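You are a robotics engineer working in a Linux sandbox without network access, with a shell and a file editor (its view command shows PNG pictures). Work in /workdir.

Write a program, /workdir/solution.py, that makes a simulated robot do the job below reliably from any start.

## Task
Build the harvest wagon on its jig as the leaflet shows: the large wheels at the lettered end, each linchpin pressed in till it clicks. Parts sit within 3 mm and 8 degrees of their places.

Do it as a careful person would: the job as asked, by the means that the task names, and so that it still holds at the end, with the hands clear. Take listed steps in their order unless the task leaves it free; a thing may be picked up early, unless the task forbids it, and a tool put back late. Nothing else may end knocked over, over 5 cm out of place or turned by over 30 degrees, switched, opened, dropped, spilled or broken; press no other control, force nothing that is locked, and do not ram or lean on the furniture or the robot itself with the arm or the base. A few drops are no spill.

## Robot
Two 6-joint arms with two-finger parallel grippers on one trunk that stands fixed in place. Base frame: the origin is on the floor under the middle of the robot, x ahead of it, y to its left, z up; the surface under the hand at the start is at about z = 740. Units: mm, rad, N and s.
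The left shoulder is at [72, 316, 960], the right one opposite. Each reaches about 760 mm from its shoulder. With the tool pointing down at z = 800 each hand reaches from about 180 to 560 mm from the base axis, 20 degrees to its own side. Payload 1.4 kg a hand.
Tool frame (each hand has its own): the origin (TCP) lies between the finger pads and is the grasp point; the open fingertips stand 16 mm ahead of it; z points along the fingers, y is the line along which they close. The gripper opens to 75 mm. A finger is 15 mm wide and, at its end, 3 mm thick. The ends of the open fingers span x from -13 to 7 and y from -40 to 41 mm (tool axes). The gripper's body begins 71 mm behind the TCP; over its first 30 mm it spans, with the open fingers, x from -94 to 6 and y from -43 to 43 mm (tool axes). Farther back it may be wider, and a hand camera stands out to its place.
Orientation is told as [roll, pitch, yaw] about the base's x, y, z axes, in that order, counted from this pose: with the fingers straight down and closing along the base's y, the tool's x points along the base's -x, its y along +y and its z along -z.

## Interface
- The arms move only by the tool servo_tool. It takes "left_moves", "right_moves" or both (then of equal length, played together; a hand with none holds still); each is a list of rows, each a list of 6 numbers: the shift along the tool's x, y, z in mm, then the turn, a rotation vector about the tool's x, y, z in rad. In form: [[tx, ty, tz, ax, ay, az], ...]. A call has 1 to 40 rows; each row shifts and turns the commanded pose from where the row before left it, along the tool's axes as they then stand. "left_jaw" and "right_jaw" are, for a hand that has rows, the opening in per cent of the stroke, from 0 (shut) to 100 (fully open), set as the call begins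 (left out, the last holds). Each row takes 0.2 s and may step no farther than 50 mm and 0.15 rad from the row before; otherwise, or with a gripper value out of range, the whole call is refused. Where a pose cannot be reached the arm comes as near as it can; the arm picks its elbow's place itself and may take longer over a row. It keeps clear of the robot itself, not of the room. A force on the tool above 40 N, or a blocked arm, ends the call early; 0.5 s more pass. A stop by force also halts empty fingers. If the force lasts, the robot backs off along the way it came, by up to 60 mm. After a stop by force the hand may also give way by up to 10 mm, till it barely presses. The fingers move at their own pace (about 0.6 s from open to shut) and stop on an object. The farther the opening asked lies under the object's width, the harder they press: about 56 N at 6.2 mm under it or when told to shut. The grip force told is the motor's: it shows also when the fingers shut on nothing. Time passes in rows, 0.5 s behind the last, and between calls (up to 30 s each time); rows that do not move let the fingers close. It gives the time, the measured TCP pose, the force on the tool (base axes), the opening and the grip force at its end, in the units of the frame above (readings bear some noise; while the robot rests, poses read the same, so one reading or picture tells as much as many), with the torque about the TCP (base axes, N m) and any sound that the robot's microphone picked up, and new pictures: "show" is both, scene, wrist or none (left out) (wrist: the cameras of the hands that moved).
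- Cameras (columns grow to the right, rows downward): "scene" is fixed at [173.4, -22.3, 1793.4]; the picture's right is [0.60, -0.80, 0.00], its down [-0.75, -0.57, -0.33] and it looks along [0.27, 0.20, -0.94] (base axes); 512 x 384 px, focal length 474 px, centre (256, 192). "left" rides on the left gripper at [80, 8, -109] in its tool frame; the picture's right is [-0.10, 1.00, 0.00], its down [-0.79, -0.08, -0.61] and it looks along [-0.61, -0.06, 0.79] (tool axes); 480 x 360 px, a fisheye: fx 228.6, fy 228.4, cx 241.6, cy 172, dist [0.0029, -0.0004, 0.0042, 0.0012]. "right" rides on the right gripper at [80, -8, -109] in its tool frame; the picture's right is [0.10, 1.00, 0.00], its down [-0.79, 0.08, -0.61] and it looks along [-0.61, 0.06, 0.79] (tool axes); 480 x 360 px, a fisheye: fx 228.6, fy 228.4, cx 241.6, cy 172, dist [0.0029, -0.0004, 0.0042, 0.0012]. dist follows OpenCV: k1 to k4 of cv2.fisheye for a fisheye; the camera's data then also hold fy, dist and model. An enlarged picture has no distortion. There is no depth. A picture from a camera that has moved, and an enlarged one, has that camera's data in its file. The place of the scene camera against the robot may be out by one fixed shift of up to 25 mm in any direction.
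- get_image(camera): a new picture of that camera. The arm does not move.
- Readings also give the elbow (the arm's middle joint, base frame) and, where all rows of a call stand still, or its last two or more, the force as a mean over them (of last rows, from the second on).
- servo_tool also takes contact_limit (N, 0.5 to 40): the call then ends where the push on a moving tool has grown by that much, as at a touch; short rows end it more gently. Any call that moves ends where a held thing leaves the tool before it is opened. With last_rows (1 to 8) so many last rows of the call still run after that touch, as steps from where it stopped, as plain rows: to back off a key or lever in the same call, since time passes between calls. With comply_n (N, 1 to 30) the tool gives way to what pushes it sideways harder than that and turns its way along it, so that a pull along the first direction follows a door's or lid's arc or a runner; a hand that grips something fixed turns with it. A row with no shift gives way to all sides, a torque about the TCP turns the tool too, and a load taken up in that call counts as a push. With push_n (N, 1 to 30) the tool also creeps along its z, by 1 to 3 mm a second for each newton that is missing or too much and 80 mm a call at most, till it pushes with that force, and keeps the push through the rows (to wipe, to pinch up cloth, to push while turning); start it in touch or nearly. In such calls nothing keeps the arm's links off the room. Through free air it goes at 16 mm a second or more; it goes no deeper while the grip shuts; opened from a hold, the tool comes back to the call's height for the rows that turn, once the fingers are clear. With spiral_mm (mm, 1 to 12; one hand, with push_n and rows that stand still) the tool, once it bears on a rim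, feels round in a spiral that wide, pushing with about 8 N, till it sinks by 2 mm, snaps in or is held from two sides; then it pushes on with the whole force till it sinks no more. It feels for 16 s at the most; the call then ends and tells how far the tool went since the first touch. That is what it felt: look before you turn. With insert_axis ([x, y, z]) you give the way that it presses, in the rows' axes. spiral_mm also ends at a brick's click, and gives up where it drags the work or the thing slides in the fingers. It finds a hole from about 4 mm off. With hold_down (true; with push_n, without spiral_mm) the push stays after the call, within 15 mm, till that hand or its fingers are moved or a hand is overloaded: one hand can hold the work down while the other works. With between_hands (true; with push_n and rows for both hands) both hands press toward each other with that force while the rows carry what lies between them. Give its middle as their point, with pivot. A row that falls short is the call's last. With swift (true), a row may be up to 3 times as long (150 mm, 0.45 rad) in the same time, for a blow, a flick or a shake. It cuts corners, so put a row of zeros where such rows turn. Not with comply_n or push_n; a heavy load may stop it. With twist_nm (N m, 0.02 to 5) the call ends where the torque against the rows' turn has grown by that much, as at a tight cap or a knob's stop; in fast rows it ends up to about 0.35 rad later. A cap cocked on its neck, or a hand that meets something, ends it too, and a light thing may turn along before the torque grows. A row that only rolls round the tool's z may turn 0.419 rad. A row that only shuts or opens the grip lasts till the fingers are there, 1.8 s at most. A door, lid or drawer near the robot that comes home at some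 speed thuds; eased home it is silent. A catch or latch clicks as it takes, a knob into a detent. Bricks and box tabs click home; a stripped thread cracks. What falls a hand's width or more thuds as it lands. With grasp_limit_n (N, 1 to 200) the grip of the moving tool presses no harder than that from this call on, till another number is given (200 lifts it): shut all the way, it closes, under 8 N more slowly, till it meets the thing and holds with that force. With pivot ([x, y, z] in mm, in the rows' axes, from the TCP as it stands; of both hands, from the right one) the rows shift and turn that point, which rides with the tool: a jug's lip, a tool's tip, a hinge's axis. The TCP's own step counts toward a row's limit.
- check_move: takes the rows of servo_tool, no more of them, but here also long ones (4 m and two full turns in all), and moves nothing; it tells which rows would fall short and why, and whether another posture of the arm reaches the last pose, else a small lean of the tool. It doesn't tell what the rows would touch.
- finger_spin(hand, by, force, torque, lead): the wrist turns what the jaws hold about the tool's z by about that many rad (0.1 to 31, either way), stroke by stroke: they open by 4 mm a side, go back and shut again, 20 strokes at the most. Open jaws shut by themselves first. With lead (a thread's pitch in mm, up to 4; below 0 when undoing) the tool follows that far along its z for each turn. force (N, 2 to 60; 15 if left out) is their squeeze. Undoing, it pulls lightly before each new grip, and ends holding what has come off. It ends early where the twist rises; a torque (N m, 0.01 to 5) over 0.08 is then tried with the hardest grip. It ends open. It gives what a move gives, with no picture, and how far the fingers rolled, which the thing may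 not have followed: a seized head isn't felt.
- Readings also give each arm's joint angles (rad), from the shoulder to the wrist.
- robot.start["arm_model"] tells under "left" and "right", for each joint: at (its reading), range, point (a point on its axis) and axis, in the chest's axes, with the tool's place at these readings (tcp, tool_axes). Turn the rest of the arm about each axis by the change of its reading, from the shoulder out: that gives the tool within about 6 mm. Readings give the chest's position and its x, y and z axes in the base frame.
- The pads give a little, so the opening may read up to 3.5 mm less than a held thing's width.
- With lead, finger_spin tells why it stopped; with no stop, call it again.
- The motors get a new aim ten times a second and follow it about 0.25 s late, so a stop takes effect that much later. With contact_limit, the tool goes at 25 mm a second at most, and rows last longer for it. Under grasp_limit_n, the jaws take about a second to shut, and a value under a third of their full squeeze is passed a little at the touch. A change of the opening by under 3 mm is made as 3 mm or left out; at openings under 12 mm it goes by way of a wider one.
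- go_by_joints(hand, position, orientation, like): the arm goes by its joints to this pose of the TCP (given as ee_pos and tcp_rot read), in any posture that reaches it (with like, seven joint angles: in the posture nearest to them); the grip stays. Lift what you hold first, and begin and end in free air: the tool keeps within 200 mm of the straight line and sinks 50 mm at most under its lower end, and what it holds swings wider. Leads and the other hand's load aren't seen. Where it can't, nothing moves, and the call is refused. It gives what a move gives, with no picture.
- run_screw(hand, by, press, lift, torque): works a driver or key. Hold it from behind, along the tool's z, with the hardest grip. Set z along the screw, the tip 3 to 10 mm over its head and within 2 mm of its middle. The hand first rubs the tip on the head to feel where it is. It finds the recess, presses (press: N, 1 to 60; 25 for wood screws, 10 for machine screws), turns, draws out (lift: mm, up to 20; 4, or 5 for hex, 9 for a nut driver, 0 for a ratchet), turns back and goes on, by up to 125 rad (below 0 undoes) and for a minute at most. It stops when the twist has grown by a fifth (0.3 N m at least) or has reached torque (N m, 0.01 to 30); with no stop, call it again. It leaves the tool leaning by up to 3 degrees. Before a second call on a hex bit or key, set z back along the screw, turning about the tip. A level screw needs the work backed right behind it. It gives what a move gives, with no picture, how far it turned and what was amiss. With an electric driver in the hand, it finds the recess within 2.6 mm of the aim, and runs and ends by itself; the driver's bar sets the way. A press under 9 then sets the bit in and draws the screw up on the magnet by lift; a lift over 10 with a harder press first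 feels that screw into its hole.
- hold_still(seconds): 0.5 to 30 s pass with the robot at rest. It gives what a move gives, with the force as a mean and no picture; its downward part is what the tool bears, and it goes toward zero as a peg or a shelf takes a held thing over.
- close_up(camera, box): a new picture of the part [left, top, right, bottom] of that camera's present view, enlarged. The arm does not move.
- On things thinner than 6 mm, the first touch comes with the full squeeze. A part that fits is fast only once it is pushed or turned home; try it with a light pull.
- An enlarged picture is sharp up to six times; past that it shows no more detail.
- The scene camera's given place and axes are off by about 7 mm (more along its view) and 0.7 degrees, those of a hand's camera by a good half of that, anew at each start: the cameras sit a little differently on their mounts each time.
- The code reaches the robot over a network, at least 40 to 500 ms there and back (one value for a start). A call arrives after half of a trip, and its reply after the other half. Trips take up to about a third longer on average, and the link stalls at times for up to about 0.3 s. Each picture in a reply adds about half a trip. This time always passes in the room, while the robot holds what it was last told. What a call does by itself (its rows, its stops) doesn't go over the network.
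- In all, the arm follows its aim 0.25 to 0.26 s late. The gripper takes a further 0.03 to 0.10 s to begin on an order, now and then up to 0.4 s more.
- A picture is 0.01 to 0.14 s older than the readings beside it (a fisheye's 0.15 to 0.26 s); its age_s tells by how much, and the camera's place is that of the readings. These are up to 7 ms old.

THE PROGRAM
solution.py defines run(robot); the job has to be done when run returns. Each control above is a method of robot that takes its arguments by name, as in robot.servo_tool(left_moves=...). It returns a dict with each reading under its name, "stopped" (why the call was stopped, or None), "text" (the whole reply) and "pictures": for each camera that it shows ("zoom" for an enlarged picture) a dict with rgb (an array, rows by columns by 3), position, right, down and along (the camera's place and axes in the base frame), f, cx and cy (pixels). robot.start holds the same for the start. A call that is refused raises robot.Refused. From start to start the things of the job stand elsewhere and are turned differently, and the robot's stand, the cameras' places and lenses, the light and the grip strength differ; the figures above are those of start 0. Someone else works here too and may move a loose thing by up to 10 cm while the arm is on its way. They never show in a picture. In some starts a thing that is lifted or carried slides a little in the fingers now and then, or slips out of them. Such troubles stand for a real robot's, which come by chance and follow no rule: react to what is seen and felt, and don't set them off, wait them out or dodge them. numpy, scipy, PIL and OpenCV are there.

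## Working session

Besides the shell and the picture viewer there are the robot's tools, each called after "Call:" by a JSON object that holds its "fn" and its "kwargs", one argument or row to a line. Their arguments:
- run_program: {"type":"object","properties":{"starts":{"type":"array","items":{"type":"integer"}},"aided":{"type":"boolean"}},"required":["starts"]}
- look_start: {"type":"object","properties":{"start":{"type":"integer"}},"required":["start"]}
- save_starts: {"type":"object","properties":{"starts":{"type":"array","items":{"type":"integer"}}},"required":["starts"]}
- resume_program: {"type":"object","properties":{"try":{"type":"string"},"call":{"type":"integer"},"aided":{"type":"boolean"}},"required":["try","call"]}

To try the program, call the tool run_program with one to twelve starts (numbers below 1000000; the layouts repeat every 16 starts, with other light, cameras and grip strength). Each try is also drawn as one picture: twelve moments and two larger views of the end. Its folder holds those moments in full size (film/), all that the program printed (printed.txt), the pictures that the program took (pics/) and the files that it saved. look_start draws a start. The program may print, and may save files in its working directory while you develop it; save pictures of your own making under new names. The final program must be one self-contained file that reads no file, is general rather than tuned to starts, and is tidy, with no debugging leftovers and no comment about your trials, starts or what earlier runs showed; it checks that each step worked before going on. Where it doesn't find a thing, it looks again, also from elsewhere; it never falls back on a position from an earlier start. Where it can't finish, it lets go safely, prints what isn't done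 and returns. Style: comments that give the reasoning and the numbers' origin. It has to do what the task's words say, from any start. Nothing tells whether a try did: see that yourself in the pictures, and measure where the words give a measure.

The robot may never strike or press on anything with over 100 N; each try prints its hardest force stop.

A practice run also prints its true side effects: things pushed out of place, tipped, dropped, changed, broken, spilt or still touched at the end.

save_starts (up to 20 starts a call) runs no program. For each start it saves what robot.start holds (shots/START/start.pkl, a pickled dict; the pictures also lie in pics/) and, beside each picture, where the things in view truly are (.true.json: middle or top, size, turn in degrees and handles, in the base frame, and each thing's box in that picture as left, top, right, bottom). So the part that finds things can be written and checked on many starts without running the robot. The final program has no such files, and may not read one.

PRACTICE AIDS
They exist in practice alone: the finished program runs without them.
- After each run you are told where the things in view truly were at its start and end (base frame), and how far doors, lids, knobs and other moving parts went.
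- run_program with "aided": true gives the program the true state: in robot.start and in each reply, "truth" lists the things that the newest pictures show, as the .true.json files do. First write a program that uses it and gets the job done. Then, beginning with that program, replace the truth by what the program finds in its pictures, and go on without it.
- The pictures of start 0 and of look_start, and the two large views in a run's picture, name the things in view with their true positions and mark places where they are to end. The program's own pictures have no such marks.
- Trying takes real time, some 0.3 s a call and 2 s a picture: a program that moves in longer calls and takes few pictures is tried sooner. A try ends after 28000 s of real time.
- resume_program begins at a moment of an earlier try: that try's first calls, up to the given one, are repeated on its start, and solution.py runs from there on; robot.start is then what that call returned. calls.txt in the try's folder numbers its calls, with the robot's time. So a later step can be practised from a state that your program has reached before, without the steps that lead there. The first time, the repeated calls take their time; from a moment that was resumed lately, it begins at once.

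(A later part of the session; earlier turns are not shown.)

```bash
cd /workdir/src && cat parts.py hand.py
```

```text
# --------------------------------------------------------------------------------------------------- the parts
# All sizes were measured in enlarged pictures of the kit and of the gripper.

BED_TOP, AXLE_RADIUS, AXLE_END, PIN_HOLE = 68.0, 4.5, 85.7, 76.5
AXLES = {'large wheel': (-62.0, 36.0), 'small wheel': (62.0, 30.0)}  # x and z; the lettered end is at -x
BOLSTER, HUB = 44.8, 12.0                                            # half their lengths along the axle
WHEEL_HOME = 57.5                                                    # the middle of the hub's play on the axle
SOCKETS = (30.0, 37.0)
KEEL = 27.0                                                          # half the width on which it rests, loose
ON_AXLE = turn(X, -90)                                               # lays z along the wagon's y


def wagon_shape():
    """The origin is on the table under the peg; x points to the headboard."""
    solids = [box((-95, 95), (-45, 45), (54, BED_TOP), 'red'), box((87, 95), (-45, 45), (67, 108), 'red'),
              lathe([(67, 4), (81.3, 4), (82.5, 2.8)], 'wood', sides=16),
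              box((-52, 52), (-35.5, 35.5), (0, 42), 'wood', 0), box((-12, 12), (-52, 52), (0, 4)),     # jig
              box((-53, 53), (-KEEL, KEEL), (40, 54), 'wood', 0),
              box((90, 149), (-5, 5), (36, 44)), box((141, 149), (-20, 20), (36, 44)),                  # tongue
              box((-95.1, -94), (-38, 38), (55.5, 66.5))]                                               # letters
    t = np.linspace(0, 2 * np.pi, 16, endpoint=False)
    for (x, z), s in itertools.product(AXLES.values(), (1, -1)):
        solids.append(lathe([(s * 40, AXLE_RADIUS), (s * (AXLE_END - 1), AXLE_RADIUS), (s * AXLE_END, 3.5)], 'wood',
                            place=shift((x, 0, z)) @ ON_AXLE, sides=24))
        rim = np.c_[1.8 * np.cos(t), s * PIN_HOLE + 1.8 * np.sin(t), np.sqrt(4.56 ** 2 - (1.8 * np.cos(t)) ** 2)]
        solids.append(Solid(np.vstack([rim, rim * (1, 1, 0)]) + (x, 0, z), 'bore', 3))
    solids += [box((x - 7, x + 7), (-BOLSTER, BOLSTER), (z - 8, 63), 'wood', 0.5) for x, z in AXLES.values()]
    solids += [box((x - 4.3, x + 4.3), (y - 4.3, y + 4.3), (67, BED_TOP + 0.02), 'socket')
               for x, y in itertools.product(*((-v, v) for v in SOCKETS))]
    return Shape(solids)


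WAGON = wagon_shape()

# The gripper, a little larger than life. A finger is a wedge, given by sections: z, x from, x to, thickness.
WEDGE = [(16, -3.8, 7, 2.3), (4, -14, 7.3, 4.4), (-22, -37, 7.5, 11.5), (-66, -76, 8, 28)]
FINGERS = {s: Shape([Solid([(x, s * y, z) for z, x0, x1, thick in pair for x in (x0, x1) for y in (0, thick)])
                     for pair in zip(WEDGE, WEDGE[1:])]) for s in (1, -1)}
PALM = Shape([box((-94, 7), (-44, 44), (-101, -68)),
              lathe([(-175, 33), (-100, 33)], place=shift(-44 * X), sides=10),                  # motor
              box((-20, 70), (-16, 16), (-135, -105)),                                          # camera's stalk
              Solid(apply(pose(rot(-0.66 * Y), (80, 0, -109)), box((-16, 16), (-25, 25), (-30, 3)).corners))])
# The last 12 mm of each finger as its own camera sees them; they tell where that camera sits.
TIPS = {s: Shape([Solid([(x, s * y, z) for x, z, thick in ((5.5, 16, 1.7), (-3.6, 16, 2), (6.5, 15, 2), (7, 3, 4.6),
                                                          (-14.8, 3, 4.2)) for y in (0, thick)], 'black'),
                  box((-16, 8), (-s, 6 * s), (-20, 3.5))] + FINGERS[s][1:]) for s in (1, -1)}
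TIP = np.array([1.5, 0, 16])   # the middle of the shut fingers' ends
PINCH = 10.0  # things are held this far ahead of the TCP, where the pads reach 6 mm beyond them on all sides


def as_balls(shape, spacings, radii):
    return np.vstack([np.insert(solid.skin(spacing), 3, radius, 1)
                      for solid, spacing, radius in zip(shape, spacings, radii)])


# Only the fingertips are steered by eye, so the parts farther back get a wider berth.
FINGER_BALLS = {s: as_balls(FINGERS[s], (3, 5, 9), (0, 0.7, 2)) for s in (1, -1)}
PALM_BALLS = as_balls(PALM, (13, 25, 20, 10), (3, 6, 4, 2))


def gripper(T, opening, fingers=FINGERS):
    return [(fingers[s], T @ shift(s * opening / 2 * Y)) for s in (1, -1)] + [(PALM, T)]


def gripper_balls(opening):
    return np.vstack([FINGER_BALLS[s] + (0, s * opening / 2, 0, 0) for s in (1, -1)] + [PALM_BALLS])


class Grasp:
    """A tool pose in a part's frame: the spot `pad` (x, z) of the pads closes on `point`, where it is `width` wide."""

    def __init__(self, point, attitude, width, cost, pad=(0, PINCH)):
        self.point, self.width, self.cost = np.array(point, float), width, cost
        self.tool = shift(point) @ attitude @ shift((-pad[0], 0, -pad[1]))
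        # The openings for coming in and for letting go; below 12 mm the fingers would first swing wider.
        self.opening, self.release = max(width + 7, 12.5), max(width + 4, 12.5)


class Kind:
    """A sort of thing: its shape, the turns that leave it alike, and the ways to hold it."""

    def __init__(self, name, solids, grasps=(), spins=1, flip=None):
        self.name, self.shape, self.round = name, Shape(solids), spins > 2
        self.balls = as_balls(solids, [max(3, self.shape.radius / 8)] * len(solids), [0] * len(solids))
        alike = [turn(Z, 360 * i / spins) for i in range(spins)]
        self.alike = np.array(alike + ([T @ flip for T in alike] if flip is not None else []))
        self.grasps = [g for g in grasps if gap(carried(g.tool, gripper_balls(g.opening)), [(self.shape, np.eye(4))]) > 1.5]

    def nose(self, T, way):
        """The point of its axis that leads when the thing goes that way from this pose."""
        ahead = np.sign(way @ T[:3, 2])
        return Z * ahead * (self.balls[:, 2] * ahead).max()


def from_above(lean, roll=0):
    """The tool's attitude when it closes along y and comes down z, leaning about y and rolled about x (degrees)."""
    return turn(X, roll) @ turn(Y, lean) @ pose(DOWN)


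def wheel_kind(name, R):
    """The axis is z. Held across its tread it can go all the way home; by its faces it can be reached from afar."""
    solids = [lathe([(-4.4, R - 0.6), (-3.8, R), (3.8, R), (4.4, R - 0.6)], 'black', sides=40),
              lathe([(-4.43, R - 1.85), (4.43, R - 1.85)], 'white', sides=40),
              lathe([(-4.46, R - 6), (4.46, R - 6)], sides=20),                                 # web and spokes
              lathe([(-HUB, 9), (HUB, 9)], 'white', sides=24)]
    grasps = [Grasp(0 * X, from_above(90 + a), 2 * R, abs(a) / 60 + (z - 10) / 10, (0, z))
              for a in range(-90, 91, 15) for z in (10, 12.5)]
    grasps += [Grasp((R - 5) * X, turn(X, 90) @ from_above(90 + a), 8.8, 1 + abs(a) / 60, (0, 11)) for a in range(-60, 61, 15)]
    return Kind(name, solids, grasps, 48, turn(X, 180))


def pin_kind():
    """The origin is under the head. The shaft serves to lend it to the other hand."""
    solids = [lathe([(0, 3.7), (1.8, 5.5), (12, 5.5), (15, 3.5)], 'black', sides=24),
              lathe([(-13, 0.6), (-11, 1.6), (0.5, 1.6)], 'steel', sides=12)]
    grasps = [Grasp(z * Z, from_above(a), width, cost + abs(a) / 150, (1.5, 13))
              for z, width, cost, leans in ((7.5, 11, 0, range(-135, 136, 15)), (11, 11, 0.2, range(-135, 136, 15)),
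                                            (-9, 3.2, 0, range(60, 301, 15))) for a in (np.array(leans) + 180) % 360 - 180]
    return Kind('linchpin', solids, grasps, 48)


def pumpkin_kind():
    """Eight lobes, whose grooves are 8 per cent deep, and a stem."""
    profile = [(0, 15.7), (5.3, 23), (15, 26.1), (25, 26.1), (34.7, 23), (40, 15.7)]
    t = np.radians(np.linspace(-22.5, 22.5, 7))
    arc = np.c_[np.cos(t), np.sin(t), 0 * t] * (0.92 + 0.08 * np.cos(4 * t))[:, None]
    lobe = np.vstack([np.vstack([r * arc, 0 * Z]) + z * Z for z, r in profile])
    solids = [Solid(apply(turn(Z, a), lobe), 'orange') for a in range(0, 360, 45)]
    solids.append(lathe([(39.8, 4), (52, 2.8)], 'stem', sides=12))
    grasps = [Grasp((20 + abs(roll) / 10) * Z, from_above(a, roll), 52.5, abs(a) / 90 + abs(roll) / 20, (0, 8 + abs(roll) / 10))
              for a in range(-60, 61, 10) for roll in (0, -15, 15, -30, 30)]
    return Kind('pumpkin', solids, grasps, 48)


def side_kind():
    """The origin is midway between the stakes' feet; x runs along the rails."""
    solids = [box((-77.8, 77.8), (-4.35, 4.35), z, 'white') for z in ((13.4, 25.4), (37.7, 50))]
    solids += [box((x - 4, x + 4), (-3.9, 3.9), (0, 53), 'wood') for x in (-SOCKETS[0], SOCKETS[0])]
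    grasps = [Grasp((x, 0, 43.5), from_above(a), 8.7, abs(a) / 90 + abs(x) / 25)
              for x in (0, -15, 15, -45, 45) for a in range(-60, 61, 10)]
    return Kind('stake side', solids, grasps, 2)


LARGE, SMALL = wheel_kind('large wheel', 27.9), wheel_kind('small wheel', 21.9)
PIN, PUMPKIN, SIDE = pin_kind(), pumpkin_kind(), side_kind()
RACK = Kind('rack', [box((-100, 100), (-50, 50), (0, 16), 'wood')])
BLOCK = Kind('pin block', [box((-85, 85), (-20, 20), (0, 16), 'wood')])
BLOCK_HOLES = [shift((x, 0, 16)) for x in (-63, -21, 21, 63)]


def rack_places(mirror):
    """Where a rack holds its parts. The two racks are mirror images."""
    return {LARGE: shift((-58, -30 * mirror, 34.5)) @ ON_AXLE, SMALL: shift((52, -30 * mirror, 28.5)) @ ON_AXLE,
            SIDE: shift((0, 30 * mirror, 3))}


# ---------------------------------------------------------------------------------------------------- the arms

STIFFNESS = np.array([80, 80, 80, 10, 10, 10.0])      # N m/rad, from the joints' lag when pressing on the table
DITHER = np.array([10, 15, 17, 15, 13, 10]) / 1000    # rad; about twice the lag that friction leaves
SIGNS = np.array(list(itertools.product((1,), *5 * [(1, -1)])))
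HAND_MASS_CENTRE = np.array([-44.0, 0, -90])
# An arm's errors in rad: six joint offsets, six sags for a metre of the hand's lever, three tilts of the camera.
# The sags are those of this kind of arm, measured by its camera; the calibration refines all fifteen.
USUAL_ERRORS = np.r_[np.zeros(6), 0, 0.026, 0.005, 0.058, 0.058, 0, np.zeros(3)]
ERROR_SPREAD = np.r_[np.full(6, 0.04), 1e-4, 0.012, 0.012, 0.03, 0.03, 1e-4, np.full(3, 0.008)]
LINK_RADIUS = 42.0
KNOB = np.array([1.15 * unit(v) for v in itertools.product((-1, 0, 1), repeat=3) if any(v)])   # holds a unit ball


class Eye:
    """A camera where it stands now. Its pictures hold for as long as nothing moves."""

    def __init__(self, robot, name, camera):
        self.robot, self.name = robot, name
        self.lens = Picture(robot.start['pictures'][name], camera)

    def sees(self, point):
        return self.lens.inside(self.lens.project(point), 10)[0]

    def wide(self):
        return Picture(self.robot.get_image(camera=self.name)['pictures'][self.name], self.lens.camera)

    def zoom(self, point, size):
        """An enlarged picture, `size` mm across at that point; beyond six times or 5 px/mm it would tell no more."""
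        lens = self.lens
        width = np.clip(max(size, 96) * lens.scale(point), lens.size[0] / 6, 240)
        half = np.array([width, width if lens.fisheye else 0.75 * width]) / 2
        middle = np.clip(lens.project(point)[0], half, lens.size - half)
        reply = self.robot.close_up(camera=self.name, box=[int(v) for v in np.r_[middle - half, middle + half]])
        return Picture(reply['pictures']['zoom'], lens.camera)


class Hand:
    """One arm with its gripper and camera. `q` are the joints as read, `tool` is where the TCP truly is."""

    def __init__(self, cell, side):
        self.cell, self.robot, self.side = cell, cell.robot, side
        self.errors = USUAL_ERRORS
        self.trim = np.eye(4)            # what the last look added to that; it holds near where it was taken
        self.held = self.grip = None     # the thing in the fingers and its pose in the tool's frame
        self.grasp = None
        self.read(self.robot.start)
        self.rest()
        self.seat = inv(forward(side, self.q)) @ Picture(self.robot.start['pictures'][side]).told

    def read(self, reply):
        def value(name):
            return reply[f'{self.side}_{name}']

        R = Rotation.from_euler('xyz', value('tcp_rot')).as_matrix() @ DOWN
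        self.q = backward(self.side, pose(R, value('ee_pos')))
        self.opening, self.force = value('opening'), np.array(value('ft_force'))

    def rest(self):
        """At the start and after a stop the robot's commanded pose is the measured one."""
        self.aim, self.lead, self.command = self.q, np.zeros(6), forward(self.side, self.q)

    # ---- where it is

    def levers(self, q):
        points, axes, T = chain(self.side, q)
        return (np.cross(apply(T, HAND_MASS_CENTRE) - points, -Z) * axes).sum(1) / 1000

    def bend(self, q):
        """By how much the true joint angles differ from the readings q."""
        return self.errors[:6] + self.errors[6:12] * self.levers(q)

    def tool_at(self, q):
        return self.trim @ self.cell.base @ forward(self.side, q + self.bend(q))

    @property
    def tool(self):
        return self.tool_at(self.q)

    @property
    def mount(self):
        """The camera's pose on the tool. It is tilted about the fingertips, which so keep their place in its view."""
        return motion(np.r_[0, 0, 0, self.errors[12:]], PINCH * Z) @ self.seat

    def joints_for(self, T):
        """The readings at which the tool truly has this pose. For a stack of poses the sag is taken as it is now."""
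        q = backward(self.side, inv(self.trim @ self.cell.base) @ T)
        return q - self.bend(q - self.errors[:6] if q.ndim == 1 else self.q)

    def jacobian(self, q, centre):
        """The twist about `centre` for a radian of each joint."""
        points, axes, _ = chain(self.side, q)
        return np.c_[np.cross(axes, centre - points), axes].T

    def links(self, q):
        """The ends of the upper arm, of the forearm and of the roll motor, which sticks out ahead of the wrist."""
        points, axes, _ = chain(self.side, q + self.bend(self.q))
        motor = points[4] - 70 * axes[4] * SENSE[self.side][4]
        return apply(self.cell.base, [points[1:3], points[2:4], [points[4], motor]])

    def balls(self, q, opening):
        """The gripper and the links beyond the elbow, as the planner tests them against the room."""
        centres = np.vstack([np.linspace(*ends, n) for ends, n in zip(self.links(q)[1:], (8, 3))])
        return np.vstack([carried(self.tool_at(q), gripper_balls(opening)), np.insert(centres, 3, LINK_RADIUS, 1)])

    def bodies(self, q=None, fingers=FINGERS):
        q = self.q if q is None else q
        links = Shape([Solid((ends[:, None] + LINK_RADIUS * KNOB).reshape(-1, 3)) for ends in self.links(q)])
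        return gripper(self.tool_at(q), self.opening, fingers) + [(links, np.eye(4))]

    def eye(self):
        return Eye(self.robot, self.side, self.tool @ self.mount)

    def view_fingertips(self):
        return Eye(self.robot, self.side, self.seat).zoom(PINCH * Z, 110)

    def place_camera(self, pictures):
        """Corrects the camera's place on the hand by pictures of the open fingertips. Tells whether they were seen."""
        fit = Fit(pictures, gripper(np.eye(4), self.opening, TIPS)[:2], [], PINCH * Z, (4, 4, 4, 0.003, 0.003, 0.003),
                  search=8, rounds=(8, 5, 3, 2))
        if fit.agreement > 0.6:
            self.seat = inv(fit.motion) @ self.seat
        return fit.agreement > 0.6

    def correct(self, by):
        """Takes in that the hand truly lies this motion away from where it was believed to be."""
        self.trim = by @ self.trim
        self.carry()

    def carry(self):
        if self.held:
            self.held.pose = self.tool @ self.grip

    def hold(self, thing, grasp, tool):
        """Closing centres the thing and squares it to the pads, so it lies much as planned."""
        self.held, self.grasp, self.grip = thing, grasp, inv(tool)
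        self.point = apply(tool @ inv(grasp.tool), grasp.point)
        self.nominal = tool  #D
        self.carry()

    # ---- how it moves

    def play(self, aims, opening=None, **options):
        """Sends the joints' aims as rows of servo_tool. Gives the reply; a stop or a shortfall is Trouble."""
        rows = []
        for q in aims:
            for T in between(self.command, forward(self.side, q), 49, 0.149):   # a row's limits: 50 mm, 0.15 rad
                # The robot takes rows to 0.1 mm; rounding them here keeps count of its commanded pose.
                step = inv(self.command) @ T
                by, about = step[:3, 3].round(1), rotvec(step[:3, :3]).round(4)
                rows.append([*by.tolist(), *about.tolist()])
                self.command = self.command @ pose(rot(about), by)
        if opening is not None:
            options[f'{self.side}_jaw'] = float(np.clip(opening / 0.75, 0, 100))
        for i in range(0, len(rows), 40):
            reply = self.robot.servo_tool(**{f'{self.side}_moves': rows[i:i + 40]}, **options)
            self.cell.read(reply)
            if reply['stopped'] or 'out of reach' in reply['text']:
                self.rest()
                raise Trouble(f"the {self.side} arm stopped: {reply['stopped'] or 'out of reach'}")
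        self.aim = aims[-1]
        return reply

    def jaws(self, opening, **options):
        """Three still rows give the fingers their 0.6 s."""
        return self.play([self.aim] * 3, opening, **options)

    def follow(self, joints, opening=None):
        """Goes through these readings in turn, at about 200 mm/s."""
        aims = [self.aim]
        for q in joints:
            start, goal = aims[-1], q + self.lead
            way = length(forward(self.side, goal)[:3, 3] - forward(self.side, start)[:3, 3])
            aims += list(np.linspace(start, goal, int(max(way / 35, np.abs(goal - start).max() / 0.11)) + 2)[1:])
            aims.append(goal)   # a still row, so that the corner isn't cut
        self.play(aims[1:], opening)

    def line(self, poses, step):
        """The aims for straight ways through these poses, `step` mm a row."""
        way = [self.tool]
        for T in poses:
            way += between(way[-1], T, step, step / 100)
        joints = [self.joints_for(T) for T in way[1:]]
        if room(np.array(joints)).min() < -0.05:
            raise Trouble(f'the {self.side} arm cannot reach that far')
        return [q + self.lead for q in joints]

    def glide(self, *poses, step=10, opening=None):
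        return self.play(self.line(poses, step), opening)

    def dither(self):
        """A swing of every joint, with the signs that move the fingertips least."""
        J = self.jacobian(self.q, apply(forward(self.side, self.q), PINCH * Z))[:3]
        return min(DITHER * SIGNS, key=lambda swing_: length(J @ swing_))

    def shake(self, before=(), size=1.0):
        """Friction lets the joints stick up to 10 mrad short; a fading shake leaves each in the middle of that band."""
        aim, dither, n = before[-1] if len(before) else self.aim, size * self.dither(), 2 * int(8 * size)
        self.play(list(before) + [aim + dither * (1 - i / n) * (-1) ** i for i in range(n + 1)])

    def settle(self, T, within=1.3, size=1.0):
        """Goes there as exactly as the readings allow; a third of what is still missing is added to the aim's lead."""
        aims, goal = self.line([T], 10), self.joints_for(T)
        for _ in range(2):
            self.shake(aims, size)
            self.lead = np.clip(self.lead + 0.35 * (goal - self.q), -0.04, 0.04)
            say('      settle', apply(self.tool, PINCH * Z) - apply(T, PINCH * Z), 'lead', (self.lead * 1e3).round(1))  #D
            if length(apply(self.tool, PINCH * Z) - apply(T, PINCH * Z)) < within:
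                break
            aims = [goal + self.lead]

    def creep(self, T, step):
        """Goes straight there, `step` mm a row, shaking lightly all the way so that chamfers can guide the part."""
        aims, dither = self.line([T], step), 0.5 * self.dither()
        self.shake([q + dither * (-1) ** i for i, q in enumerate(aims[:-1])] + aims[-1:], 0.5)

    def relax(self):
        """Takes all push off: the aim returns to where the joints are."""
        self.shake(list(np.linspace(self.aim, self.q + self.lead, 4)[1:]), 0.4)

    def press(self, point, force):
        """Bears on `point` with this force vector: each joint's aim leads by just the torque that it takes.

        Shifting the aim straight ahead instead would twist the soft wrist as well. Gives the reply.
        """
        torque = force @ self.jacobian(self.q + self.bend(self.q), apply(inv(self.trim @ self.cell.base), point))[:3] / 1000
        goal = self.q + self.lead + torque / STIFFNESS
        return self.play(list(np.linspace(self.aim, goal, int(np.abs(goal - self.aim).max() / 0.04) + 2)[1:]))
```

```bash
cd /workdir/src && cat cell.py plan.py
```

```text
# ---------------------------------------------------------------------------------------- what is on the table

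NEEDED = {RACK: 2, BLOCK: 1, LARGE: 2, SMALL: 2, SIDE: 2, PUMPKIN: 1, PIN: 4}
RESTING = np.array([8, 8, 1.5, 0.02, 0.02, 0.15])   # how far a thing that rests on something may be off its guess
CABINET = Shape([box((-100, 160), (-600, 600), (0, 960))])   # what the arms stand on


class Thing:
    def __init__(self, kind, T):
        self.kind, self.pose, self.mounted = kind, T, False

    @property
    def body(self):
        return self.kind.shape, self.pose

    @property
    def centre(self):
        return apply(self.pose, self.kind.shape.centre)


class TopView:
    """A picture laid flat on the plane `height` above the table and sorted by colour, against the table's green."""
    CELL = 2.5
    GRID = np.stack(np.meshgrid(np.arange(160, 1000, CELL), np.arange(-650, 750, CELL), indexing='ij'), -1)

    def __init__(self, picture, height):
        points = np.insert(self.GRID, 2, TABLE + height, 2)
        pixels = picture.project(points.reshape(-1, 3)).reshape(self.GRID.shape)
        seen = picture.inside(pixels)
        F = features(picture.sample(pixels))
        green = seen & (F[..., 2] / 0.9 - F[..., 1] / 1.8 > 0.1) & (F[..., 1] < 0.05)
        light, warm, yellow = np.moveaxis(F - (np.median(F[green], 0) if green.any() else features(RGB[0])), -1, 0)
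        # The bounds lie between the materials' values in features().
        self.table = seen & (np.abs(warm) < 0.13) & (light > -0.3)
        self.red = seen & (warm > 1.1) & (yellow < 0.1)
        self.orange = seen & (warm > 0.9) & (yellow > 0.3)
        self.wood = seen & (warm > 0.25) & (warm < 1.0) & (yellow > -0.03) & (light > -0.2)
        self.white = seen & (warm > 0.1) & (warm < 0.5) & (yellow < 0) & (light > 0.05)
        # Black things are told from shadows by being darker than all round them, within a wheel's width.
        around = cv2.morphologyEx(light, cv2.MORPH_CLOSE, np.ones((9, 9), np.uint8))
        self.black = seen & (around - light > 0.16) & (light < -0.12) & (warm < 0.8)

    def blobs(self, mask, least, most):
        """The points of each patch of that area (mm²), the largest first."""
        _, labels, stats, _ = cv2.connectedComponentsWithStats(mask.astype(np.uint8))
        area = stats[:, cv2.CC_STAT_AREA] * self.CELL ** 2
        return [self.GRID[labels == i] for i in np.argsort(-area) if i and least < area[i] < most]

    def slabs(self, mask, size, most):
        """Poses on the table of the oblongs of this size that the mask fills best and the table borders."""
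        image = mask.astype(np.float32) - self.table
        k = np.arange(-48, 49) * self.CELL
        offsets = np.stack(np.meshgrid(k, k, indexing='ij'), -1)
        scores, yaws = [], np.arange(0, 180, 6)
        for yaw in yaws:
            outside = (np.abs(offsets @ turn(Z, yaw)[:2, :2]) - np.array(size) / 2).max(-1)
            inner, border = outside < 0, (outside > 2) & (outside < 12)
            scores.append(cv2.filter2D(image, -1, (inner / inner.sum() - border / border.sum()).astype(np.float32)))
        best, score, found = np.argmax(scores, 0), np.max(scores, 0), []
        while len(found) < most and score.max() > 0.8:   # of a possible 2
            i = np.unravel_index(score.argmax(), score.shape)
            found.append(shift((*self.GRID[i], TABLE)) @ turn(Z, yaws[best[i]]))
            score[np.linalg.norm(self.GRID - self.GRID[i], axis=-1) < 70] = 0
        return found


class Cell:
    """The wagon, the things round it and the two hands, in a world frame that the wagon fixes."""

    def __init__(self, robot):
        self.robot, self.things, self.sightings = robot, [], []
        self.base = np.eye(4)   # the robot's base frame in the world
        self.wagon, self.leaflet, self.clicks = None, [], 0
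        self.hands = [Hand(self, 'left'), Hand(self, 'right')]

    def read(self, reply):
        self.clicks += 'heard: snap' in reply['text']
        for hand in self.hands:
            hand.read(reply)
            hand.carry()

    def other(self, hand):
        return self.hands[hand is self.hands[0]]

    def all_of(self, kind):
        return [thing for thing in self.things if thing.kind is kind]

    def missing(self):
        return [kind for kind, number in NEEDED.items() if len(self.all_of(kind)) < number]

    def bodies(self, *without):
        return ([thing.body for thing in self.things if thing not in without]
                + [(WAGON, self.wagon)] * (self.wagon is not None and WAGON not in without))

    def scenery(self, *without):
        """All that may hide an edge or lie behind it."""
        return self.bodies(*without) + [body for hand in self.hands if hand not in without for body in hand.bodies()] + self.leaflet

    def surroundings(self):
        """What the arms keep away from, besides the job's own things.

        The table ends about 370 mm left of the wagon and a wall follows. To the right of the job's things lies
        other work: it is low near the robot, and a leaflet stands farther back. Fingertips may brush the table.
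        """
        y = self.wagon[1, 3]
        right = min([y - 330] + [thing.centre[1] - 60 for thing in self.things]) - 90
        room_ = Shape([box((0, 1500), (-1500, 1500), (0, TABLE - 2)), box((-500, 1500), (y + 480, 1500), (0, 2000)),
                       box((180, 1500), (-1500, right), (0, TABLE + 90)), box((560, 1500), (-1500, right), (0, 1100))])
        return [(room_, np.eye(4)), (CABINET, self.base)] + self.leaflet

    # ---- calibration

    def sight_wagon(self, pictures, spread, search):
        """Fits the wagon to pictures of one camera and corrects that camera's pose in them. None if it isn't seen."""
        centre = apply(self.wagon, 50 * Z)
        fit = Fit(pictures, [(WAGON, self.wagon)], self.scenery(WAGON), centre, spread, search=search,
                  rounds=(8, 6, 4, 3, 1.5) if search > 10 else (4, 2.5, 1.5))
        if fit.agreement < 0.55 or fit.count < 50:
            return None
        for picture in pictures:
            picture.camera = inv(fit.motion) @ picture.camera
        return fit

    def calibrate(self):
        """Least squares for the base's pose and the arms' errors, from all the camera poses that the wagon gave."""
        centre = apply(self.wagon, 50 * Z)
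        usual = np.r_[np.zeros(6), USUAL_ERRORS, USUAL_ERRORS]
        spread = np.r_[30, 30, 8, 0.004, 0.008, 0.06, ERROR_SPREAD, ERROR_SPREAD]
        # Backlash and bending that the model lacks leave about 0.8 mm and 0.2 degrees.
        slack = np.diag([0.8 ** 2] * 3 + [0.0035 ** 2] * 3)
        for _ in range(3):
            x = np.concatenate([twist_of(self.base, centre)] + [hand.errors for hand in self.hands])
            normal, pull = np.diag(spread ** -2), (usual - x) / spread ** 2
            for hand, q, camera, covariance in self.sightings:
                T, arm = hand.tool_at(q), hand.jacobian(q + hand.bend(q), apply(inv(self.base), centre))
                tilt = np.c_[np.cross(T[:3, :3].T, centre - apply(T, PINCH * Z)), T[:3, :3].T].T
                own = np.c_[arm, arm * hand.levers(q), tilt]
                J = np.hstack([np.eye(6)] + [own * (hand is other) for other in self.hands])
                weighted = J.T @ np.linalg.inv(covariance + slack)
                normal += weighted @ J
                pull += weighted @ twist_of(camera @ inv(T @ hand.mount), centre)
            x += np.linalg.solve(normal, pull)
            self.base = motion(x[:6], centre)
            for hand, errors in zip(self.hands, np.split(x[6:], 2)):
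                hand.errors = errors

    # ---- finding things

    def find_wagon(self, picture):
        view = TopView(picture, BED_TOP)
        best = None
        for slab, yaw in itertools.product(view.slabs(view.red, (190, 90), 2), (0, 180)):
            T = slab @ turn(Z, yaw)
            fit = Fit([picture], [(WAGON, T)], self.scenery(), T[:3, 3], (20, 20, 20, 0.04, 0.04, 0.1), search=20)
            if fit.agreement > 0.5 and fit.count > (best[0] if best else 50):
                best = fit.count, fit.motion @ T
        if best:
            T = best[1]
            self.wagon = shift((*T[:2, 3], TABLE)) @ turn(Z, np.degrees(np.arctan2(T[1, 0], T[0, 0])))

    def best_of(self, kind, guesses, pictures, search, without=()):
        """The guess that fits best after fitting, with its fit; None if no guess is borne out."""
        others, picture, ranked = self.scenery(*without), pictures[-1], []
        for T in guesses:
            scale = picture.scale(T[:3, 3])
            line = Outline(picture, (kind.shape, T), others, np.clip(kind.shape.radius * scale / 10, 1.5, 6))
            if len(line.points) > 8:
                ranked.append((line.best_shift(max(search * scale, 2))[1] if len(guesses) > 3 else 1, len(ranked), T))
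        best = None
        for _, _, T in sorted(ranked, reverse=True)[:3]:
            spread = RESTING * (1, 1, 1, 1, 1, 2 if len(guesses) > 3 else 1)
            fit = Fit(pictures, [(kind.shape, T)], others, apply(T, kind.shape.centre), spread, search=search,
                      rounds=(6, 4, 3, 1.5))
            if fit.agreement > 0.55 and fit.count >= 15 and (not best or fit.agreement > best[1].agreement):
                best = fit.motion @ T, fit
        return best

    def adopt(self, kind, guesses, pictures, search):
        """Adds a thing of this kind if one is missing and the pictures show one near a guess."""
        found = kind in self.missing() and self.best_of(kind, guesses, pictures, search)
        if found:
            thing = Thing(kind, found[0])
            apart = [length(thing.centre - known.centre) for known in self.all_of(kind)]
            if self.near_job(thing.centre) and min(apart, default=np.inf) > 9 + 0.5 * kind.shape.radius:
                self.things.append(thing)
                return thing

    def survey(self, eye, wide):
        """Seeks whatever is missing. Colours suggest the places; a model's fit to an enlargement decides."""
        origin = wide.camera[:3, 3]
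        if {RACK, BLOCK} & set(self.missing()):
            view = TopView(wide, 16)
            for kind, size in ((RACK, (200, 100)), (BLOCK, (170, 40))):
                for T in view.slabs(view.wood | view.white if kind is RACK else view.wood, size, NEEDED[kind] + 2):
                    self.adopt(kind, [T], [wide], 10)
        for rack in self.all_of(RACK):
            self.fill_rack(rack, eye)
        if PUMPKIN in self.missing():
            view = TopView(wide, 21)
            for blob in view.blobs(view.orange, 1000, 6000):
                T = shift((*blob.mean(0), TABLE))
                self.adopt(PUMPKIN, [T @ turn(Z, a) for a in (0, 15, 30)], [eye.zoom(T[:3, 3] + 25 * Z, 130)], 10)
        if PIN in self.missing():
            view = TopView(wide, 6)
            for blob in view.blobs(view.black, 50, 600):
                at = np.r_[blob.mean(0), TABLE + 5.5]
                behind = cast(self.scenery(*self.all_of(BLOCK)), origin, unit(at - origin)[None])[1][0]
                if PIN in self.missing() and behind == MATERIAL['table'] and self.near_job(at):
                    guesses = [shift(at) @ turn(Z, yaw) @ turn(Y, -90) @ shift(-7.5 * Z) for yaw in range(0, 360, 30)]
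                    guesses += [T for block in self.all_of(BLOCK) for T in block.pose @ BLOCK_HOLES
                                if length(np.cross(apply(T, 7.5 * Z) - origin, unit(at - origin))) < 12]
                    self.adopt(PIN, guesses, [eye.zoom(at, 60)], 6)

    def near_job(self, point):
        """The kit is laid out round the wagon; dark spots elsewhere belong to the floor, the robot or other work."""
        x, y, _ = point - self.wagon[:3, 3]
        return -250 < x < 300 and -480 < y < 380

    def fill_rack(self, rack, eye):
        """Looks for wheels and a stake side in a rack, whichever way round it stands."""
        if {LARGE, SMALL, SIDE} & set(self.missing()) and eye.sees(rack.centre):
            inside = [thing.kind for thing in self.things if length(thing.centre - rack.centre) < 90]
            absent = [kind for kind in (SIDE, LARGE, SMALL) if kind not in inside and kind in self.missing()]
            pictures = [eye.zoom(rack.centre + 20 * Z, 270)] if absent else []
            for kind in absent:
                self.adopt(kind, [rack.pose @ turn(Z, yaw) @ rack_places(mirror)[kind]
                                  for yaw in (0, 180) for mirror in (1, -1)], pictures, 3)

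    def find_leaflet(self, picture):
        """The white patch beyond the wagon's tongue. It leans back by about 30 degrees, so a prism on that patch,
        leaning by 20, holds it."""
        view = TopView(picture, 0)
        x, y = np.moveaxis(view.GRID - self.wagon[:2, 3], -1, 0)
        for blob in view.blobs(view.white & (x > 155) & (x < 420) & (np.abs(y) < 330), 5000, np.inf)[:1]:
            corners = blob[ConvexHull(blob).vertices]
            prism = Solid([(x + 0.35 * z, y, TABLE + z) for x, y in corners for z in (0, 300)])
            self.leaflet = [(Shape([prism]), np.eye(4))]


# ---------------------------------------------------------------------------------------------------- planning

MARGIN = 18.0     # kept on long ways, where the arm trails and is known to a few millimetres only
STAND_OFF = 45.0  # a hand comes in and backs out by this much along its fingers
LIFT = 40.0
GAZE = unit((-0.29, 0, 0.96))   # from the camera, in the tool's axes: near the picture's middle, clear of the fingers


def strain(hand, T):
    """How awkward each of a stack of tool poses is for the arm; infinite where it can't take them."""
    spare = room(hand.joints_for(T))
    return np.where(spare > 0.06, 0.1 / np.maximum(spare, 0.06) + 1.5 * (1 + T[..., 2, 2]), np.inf)


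def cheapest(cost, most):
    """The indices of the finite costs, in rising order."""
    order = np.argsort(cost, axis=None)[:most]
    return [np.unravel_index(i, cost.shape) for i in order if np.isfinite(cost.flat[i])]


def attitudes(most_lean):
    """Tool orientations all round, the fingers leaning up to that many degrees from straight down."""
    leans = [rot(np.radians((a, b, 0))) for a, b in itertools.product(range(-90, 91, 15), repeat=2)
             if np.hypot(a, b) <= most_lean]
    return np.array([pose(R @ rot(Z * np.radians(yaw)) @ DOWN) for R in leans for yaw in range(0, 360, 20)])


def parking(hand):
    """A tool pose out to the hand's own side, away from the other's work."""
    y = hand.cell.wagon[1, 3]
    return pose(DOWN, (250, np.clip(y + 370, 300, 520) if hand.side == 'left' else min(y - 420, -300), 1010))


def backed(T):
    return T @ shift(-STAND_OFF * Z)


def lifted(T):
    return shift(LIFT * Z) @ T


def aside(hand, T):
    return shift(np.sign(SHOULDER[hand.side][1]) * 90 * Y) @ T


class Space:
    """What one hand has to keep clear of. The other arm is taken as it stands, or with the tool pose given."""

    def __init__(self, hand, other_at=None, without=None, berth=0.0):
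        cell, other = hand.cell, hand.cell.other(hand)
        self.hand, self.berth = hand, berth
        self.bodies = cell.bodies(hand.held, without) + cell.surroundings()
        self.other = other.bodies(None if other_at is None else other.joints_for(other_at))

    def clearance(self, q, opening, loaded=False):
        balls = self.hand.balls(q, opening)
        if loaded and self.hand.held:
            balls = np.vstack([balls, carried(self.hand.tool_at(q) @ self.hand.grip, self.hand.held.kind.balls)])
        return min(gap(balls, self.bodies), gap(balls, self.other) - self.berth)

    def allows(self, poses, opening, margin=2.0):
        """Whether the hand can go straight through these poses. The first is the tightest and is tried first."""
        way = poses[:1]
        for T in poses[1:]:
            way += between(way[-1], T, 14, 0.2)
        joints = (self.hand.joints_for(T) for T in way)
        return all(room(q) > 0.02 and self.clearance(q, opening) > margin for q in joints)

    def route(self, goal, opening):
        """Joint readings that lead to `goal` by straight ways in joint space, round all that is in the way.

        Of a net of likely waypoints the shortest way is tried, and its first blocked leg is struck out.
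        """
        hand = self.hand
        ends = [hand.q, goal]
        tips = [hand.tool_at(q) for q in ends]
        tight = [self.clearance(q, opening, True) for q in ends]

        def free(q):
            # An end may lie nearer to something than the margin; from there the way has to draw off.
            at = hand.tool_at(q)[:3, 3]
            need = min([MARGIN] + [c - 2 + length(at - T[:3, 3]) / 8 for c, T in zip(tight, tips)])
            return room(q) > -0.05 and self.clearance(q, opening, True) >= need

        @functools.cache
        def passable(i, j):
            a, b = nodes[i], nodes[j]
            return all(map(free, np.linspace(a, b, int(np.abs(b - a) @ (500, 500, 450, 250, 180, 100) / 25) + 3)))

        nodes = ends
        if passable(0, 1):
            return [goal]
        random = np.random.default_rng(0)
        vias = [hand.joints_for(shift(way) @ T) for T in tips for way in
                (50 * Z, 110 * Z, 170 * Z, -60 * T[:3, 2], 100 * Z - 70 * X, *random.normal((0, 0, 40), 50, (12, 3)))]
        vias += [hand.joints_for(aside(hand, T)) for T in tips]
        vias += [ends[0] + (goal - ends[0]) * random.random() + random.normal((0, -0.3, 0, 0, 0, 0), 0.35)
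                 for _ in range(50)]
        nodes = ends + [q for q in vias if room(q) > 0 and free(q)]
        far = cdist(*2 * [np.array(nodes) * (1, 1, 1, 0.5, 0.5, 0.3)]) + 0.15
        for _ in range(600):
            onward = dijkstra(far, indices=1, return_predecessors=True)[1]
            if onward[0] < 0:
                break
            way = [0]
            while way[-1] != 1:
                way.append(onward[way[-1]])
            legs = sorted((min(leg), max(leg)) for leg in zip(way, way[1:]))
            blocked = next((leg for leg in legs if not passable(*leg)), None)
            if not blocked:
                return [nodes[i] for i in way[1:]]
            far[blocked] = far[blocked[::-1]] = np.inf
        raise Trouble(f'the {hand.side} arm finds no free way')


def viewpoints(hand, target, distances, margin):
    """Tool poses from which the hand's camera looks at `target`, the easiest first."""
    space = Space(hand)
    poses = np.concatenate([shift(target) @ attitudes(45) @ shift(-hand.mount[:3, 3] - d * GAZE) for d in distances])
    cost = strain(hand, poses)
    return (poses[i] for i in cheapest(cost, 600) if space.allows([poses[i]], 75, margin))


class Place:
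    """Where a part is to end: it goes in along `way` and is `depth` mm in when it is home.

    A push down outside the keel would tip the wagon off its jig. So for such a place the hand of the far side
    bears on one of the spots `counter`, which lie just within the keel's far edge.
    """

    def __init__(self, wagon, name, kind, T, way, depth, counter=()):
        self.name, self.kind, self.pose, self.way, self.depth = name, kind, wagon @ T, wagon[:3, :3] @ way, depth
        self.counter, self.on_left = [apply(wagon, spot) for spot in counter], T[1, 3] > 0
        self.thing = None

    def short_of(self, T, mm):
        return shift(-mm * self.way) @ T

    def lane(self, T):
        """From the tool's pose at home back to the mouth, to where the hand arrives."""
        mouth = self.short_of(T, self.depth + 5)
        return [T, mouth, shift(25 * Z) @ mouth]


class Plan:
    """The ways to bring a part to its place: straight from where it lies, or passed from hand to hand.

    A lying pin has to be turned upright, and one arm may reach a part while only the other reaches its place.
    """
    HANDOVER = 1.5   # what one counts for, on the scale of strain()

    def __init__(self, cell, thing, place):
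        self.cell, self.thing, self.place, self.kind = cell, thing, place, place.kind
        grasps = self.kind.grasps
        self.tools = np.array([grasp.tool for grasp in grasps])
        self.spaces = {hand: Space(hand, parking(cell.other(hand)), thing) for hand in cell.hands}
        self.at_place, self.holder = dict(self.spaces), None
        if place.counter:
            self.holder, placer = cell.hands[::-1] if place.on_left else cell.hands
            self.holding = self.steadying()
            self.at_place = {placer: Space(placer, self.holding, thing, berth=10)}
        own = np.array([grasp.cost for grasp in grasps])
        self.finish = {hand: own + [self.placing(hand, grasp.tool, grasp.release)[0] for grasp in grasps]
                       for hand in cell.hands}
        # Two hands can hold a part at once if they take it far enough apart, or round a wide part.
        points, widths = (np.array([getattr(grasp, key) for grasp in grasps]) for key in ('point', 'width'))
        step = own[:, None] + np.where((cdist(points, points) > 15) | (widths > 30) | (widths > 30)[:, None],
                                       self.HANDOVER, np.inf)
        self.onward = dict(self.finish)   # the cost of all that follows on a grasp
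        for _ in range(2):
            self.onward = {hand: np.minimum(self.finish[hand], (step + self.onward[cell.other(hand)]).min(1))
                           for hand in cell.hands}

    def steadying(self):
        """The holder's pose with its shut fingertips on the wagon, its bulk well away from above the place."""
        poses = np.concatenate([shift(spot) @ attitudes(60) @ shift(-TIP) for spot in self.place.counter])
        apart = [np.linalg.norm((apply(poses, s.centre) - self.place.pose[:3, 3])[:, :2], axis=1) for s in PALM]
        cost = strain(self.holder, poses) - np.minimum(np.min(apart, 0), 170) / 70
        for i in cheapest(cost, 2000):
            if self.spaces[self.holder].allows([shift(10 * Z) @ poses[i], lifted(poses[i])], 0, 5):
                return poses[i]
        raise Trouble(f'the {self.holder.side} hand cannot hold the wagon down')

    def placing(self, hand, tool, opening):
        """The cost and the tool's pose at home, for a tool that has this pose in the part's frame."""
        if hand is self.holder:
            return np.inf, None
        poses = self.place.pose @ self.kind.alike @ tool
        cost = np.maximum(strain(hand, poses), strain(hand, self.place.short_of(poses, self.place.depth)))
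        space = self.at_place[hand]
        for i in cheapest(cost, 96):
            if space.allows([poses[i], backed(poses[i])], opening) and space.allows(self.place.lane(poses[i]), opening):
                return cost[i], poses[i]
        return np.inf, None

    def picking(self):
        """The hand, the grasp and the tool's pose in the thing's frame."""
        tools, hands = self.kind.alike[:, None] @ self.tools, self.cell.hands
        cost = np.array([strain(hand, self.thing.pose @ tools) + self.onward[hand] for hand in hands])
        for h, i, g in cheapest(cost, 3000):
            T, grasp, space = self.thing.pose @ tools[i, g], self.kind.grasps[g], self.spaces[hands[h]]
            if space.allows([T, backed(T)], grasp.opening) and space.allows([T, lifted(T)], grasp.opening):
                return hands[h], grasp, tools[i, g]
        raise Trouble(f'the {self.kind.name} cannot be brought to its place')

    def meeting(self, giver):
        """The giver's pose, and the taker's grasp and pose in the thing's frame, for passing the thing on."""
        taker = self.cell.other(giver)
        tools = self.kind.alike[::2 if self.kind.round else 1, None] @ self.tools
        relative = giver.grip @ tools
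        giving = gripper(np.eye(4), giver.grasp.release)

        @functools.cache
        def fits(i, g):
            """The fingers pass each other, coming and going, and the taker's camera sees what it is to take."""
            T, balls = relative[i, g], gripper_balls(self.kind.grasps[g].opening)
            eye = apply(T, taker.mount[:3, 3])
            sight = apply(T, PINCH * Z) - eye
            return (all(gap(carried(M, balls), giving) > 3 for mm in (0, 10, 25, STAND_OFF)
                        for M in (T @ shift(-mm * Z), shift(mm * Z) @ T))
                    and cast(giving, eye, unit(sight)[None], floor=-1e4)[0][0] > length(sight) + 10)

        x = self.cell.wagon[0, 3]
        for spot in ((max(x - 130, 370), 0, 880), (max(x - 130, 370), 0, 940), (max(x - 60, 420), 0, 980)):
            poses = shift(spot) @ attitudes(75) @ shift(-PINCH * Z)
            poses = poses[np.isfinite(strain(giver, poses))]
            cost = (strain(giver, poses)[:, None, None] + strain(taker, poses[:, None, None] @ relative)
                    + self.onward[taker])
            for i, g in cheapest(cost.min(0), 2000):
                for k, in cheapest(cost[:, i, g], 12) if fits(i, g) else ():
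                    if self.can_meet(giver, poses[k], poses[k] @ relative[i, g], self.kind.grasps[g].opening):
                        return poses[k], self.kind.grasps[g], tools[i, g]
        raise Trouble(f'the hands find no way to pass the {self.kind.name}')

    def can_meet(self, giver, G, T, opening):
        taker = self.cell.other(giver)
        # The robot guards its hands against each other by its readings, so they have to be apart there as well.
        as_read = [forward(hand.side, hand.joints_for(P)) for hand, P in ((giver, G), (taker, T))]
        balls, giving = gripper_balls(opening), gripper(as_read[0], giver.grasp.release)
        if any(gap(carried(M, balls), giving) < 3 for mm in (0, 10, 25)
               for M in (as_read[1] @ shift(-mm * Z), shift(mm * as_read[0][:3, 2]) @ as_read[1])):
            return False
        for space, P, width in ((Space(taker, G, self.thing), T, opening), (Space(giver, T), G, giver.grasp.release)):
            # Neither hand may be caught behind the other: each can back out and then draw off to its own side.
            if not (space.allows([backed(P), aside(space.hand, backed(P))], width, 0.7 * MARGIN)
                    and space.allows([P, backed(P)], width)):
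                return False
        return Space(giver, parking(taker)).clearance(giver.joints_for(G), giver.opening, True) > MARGIN
```

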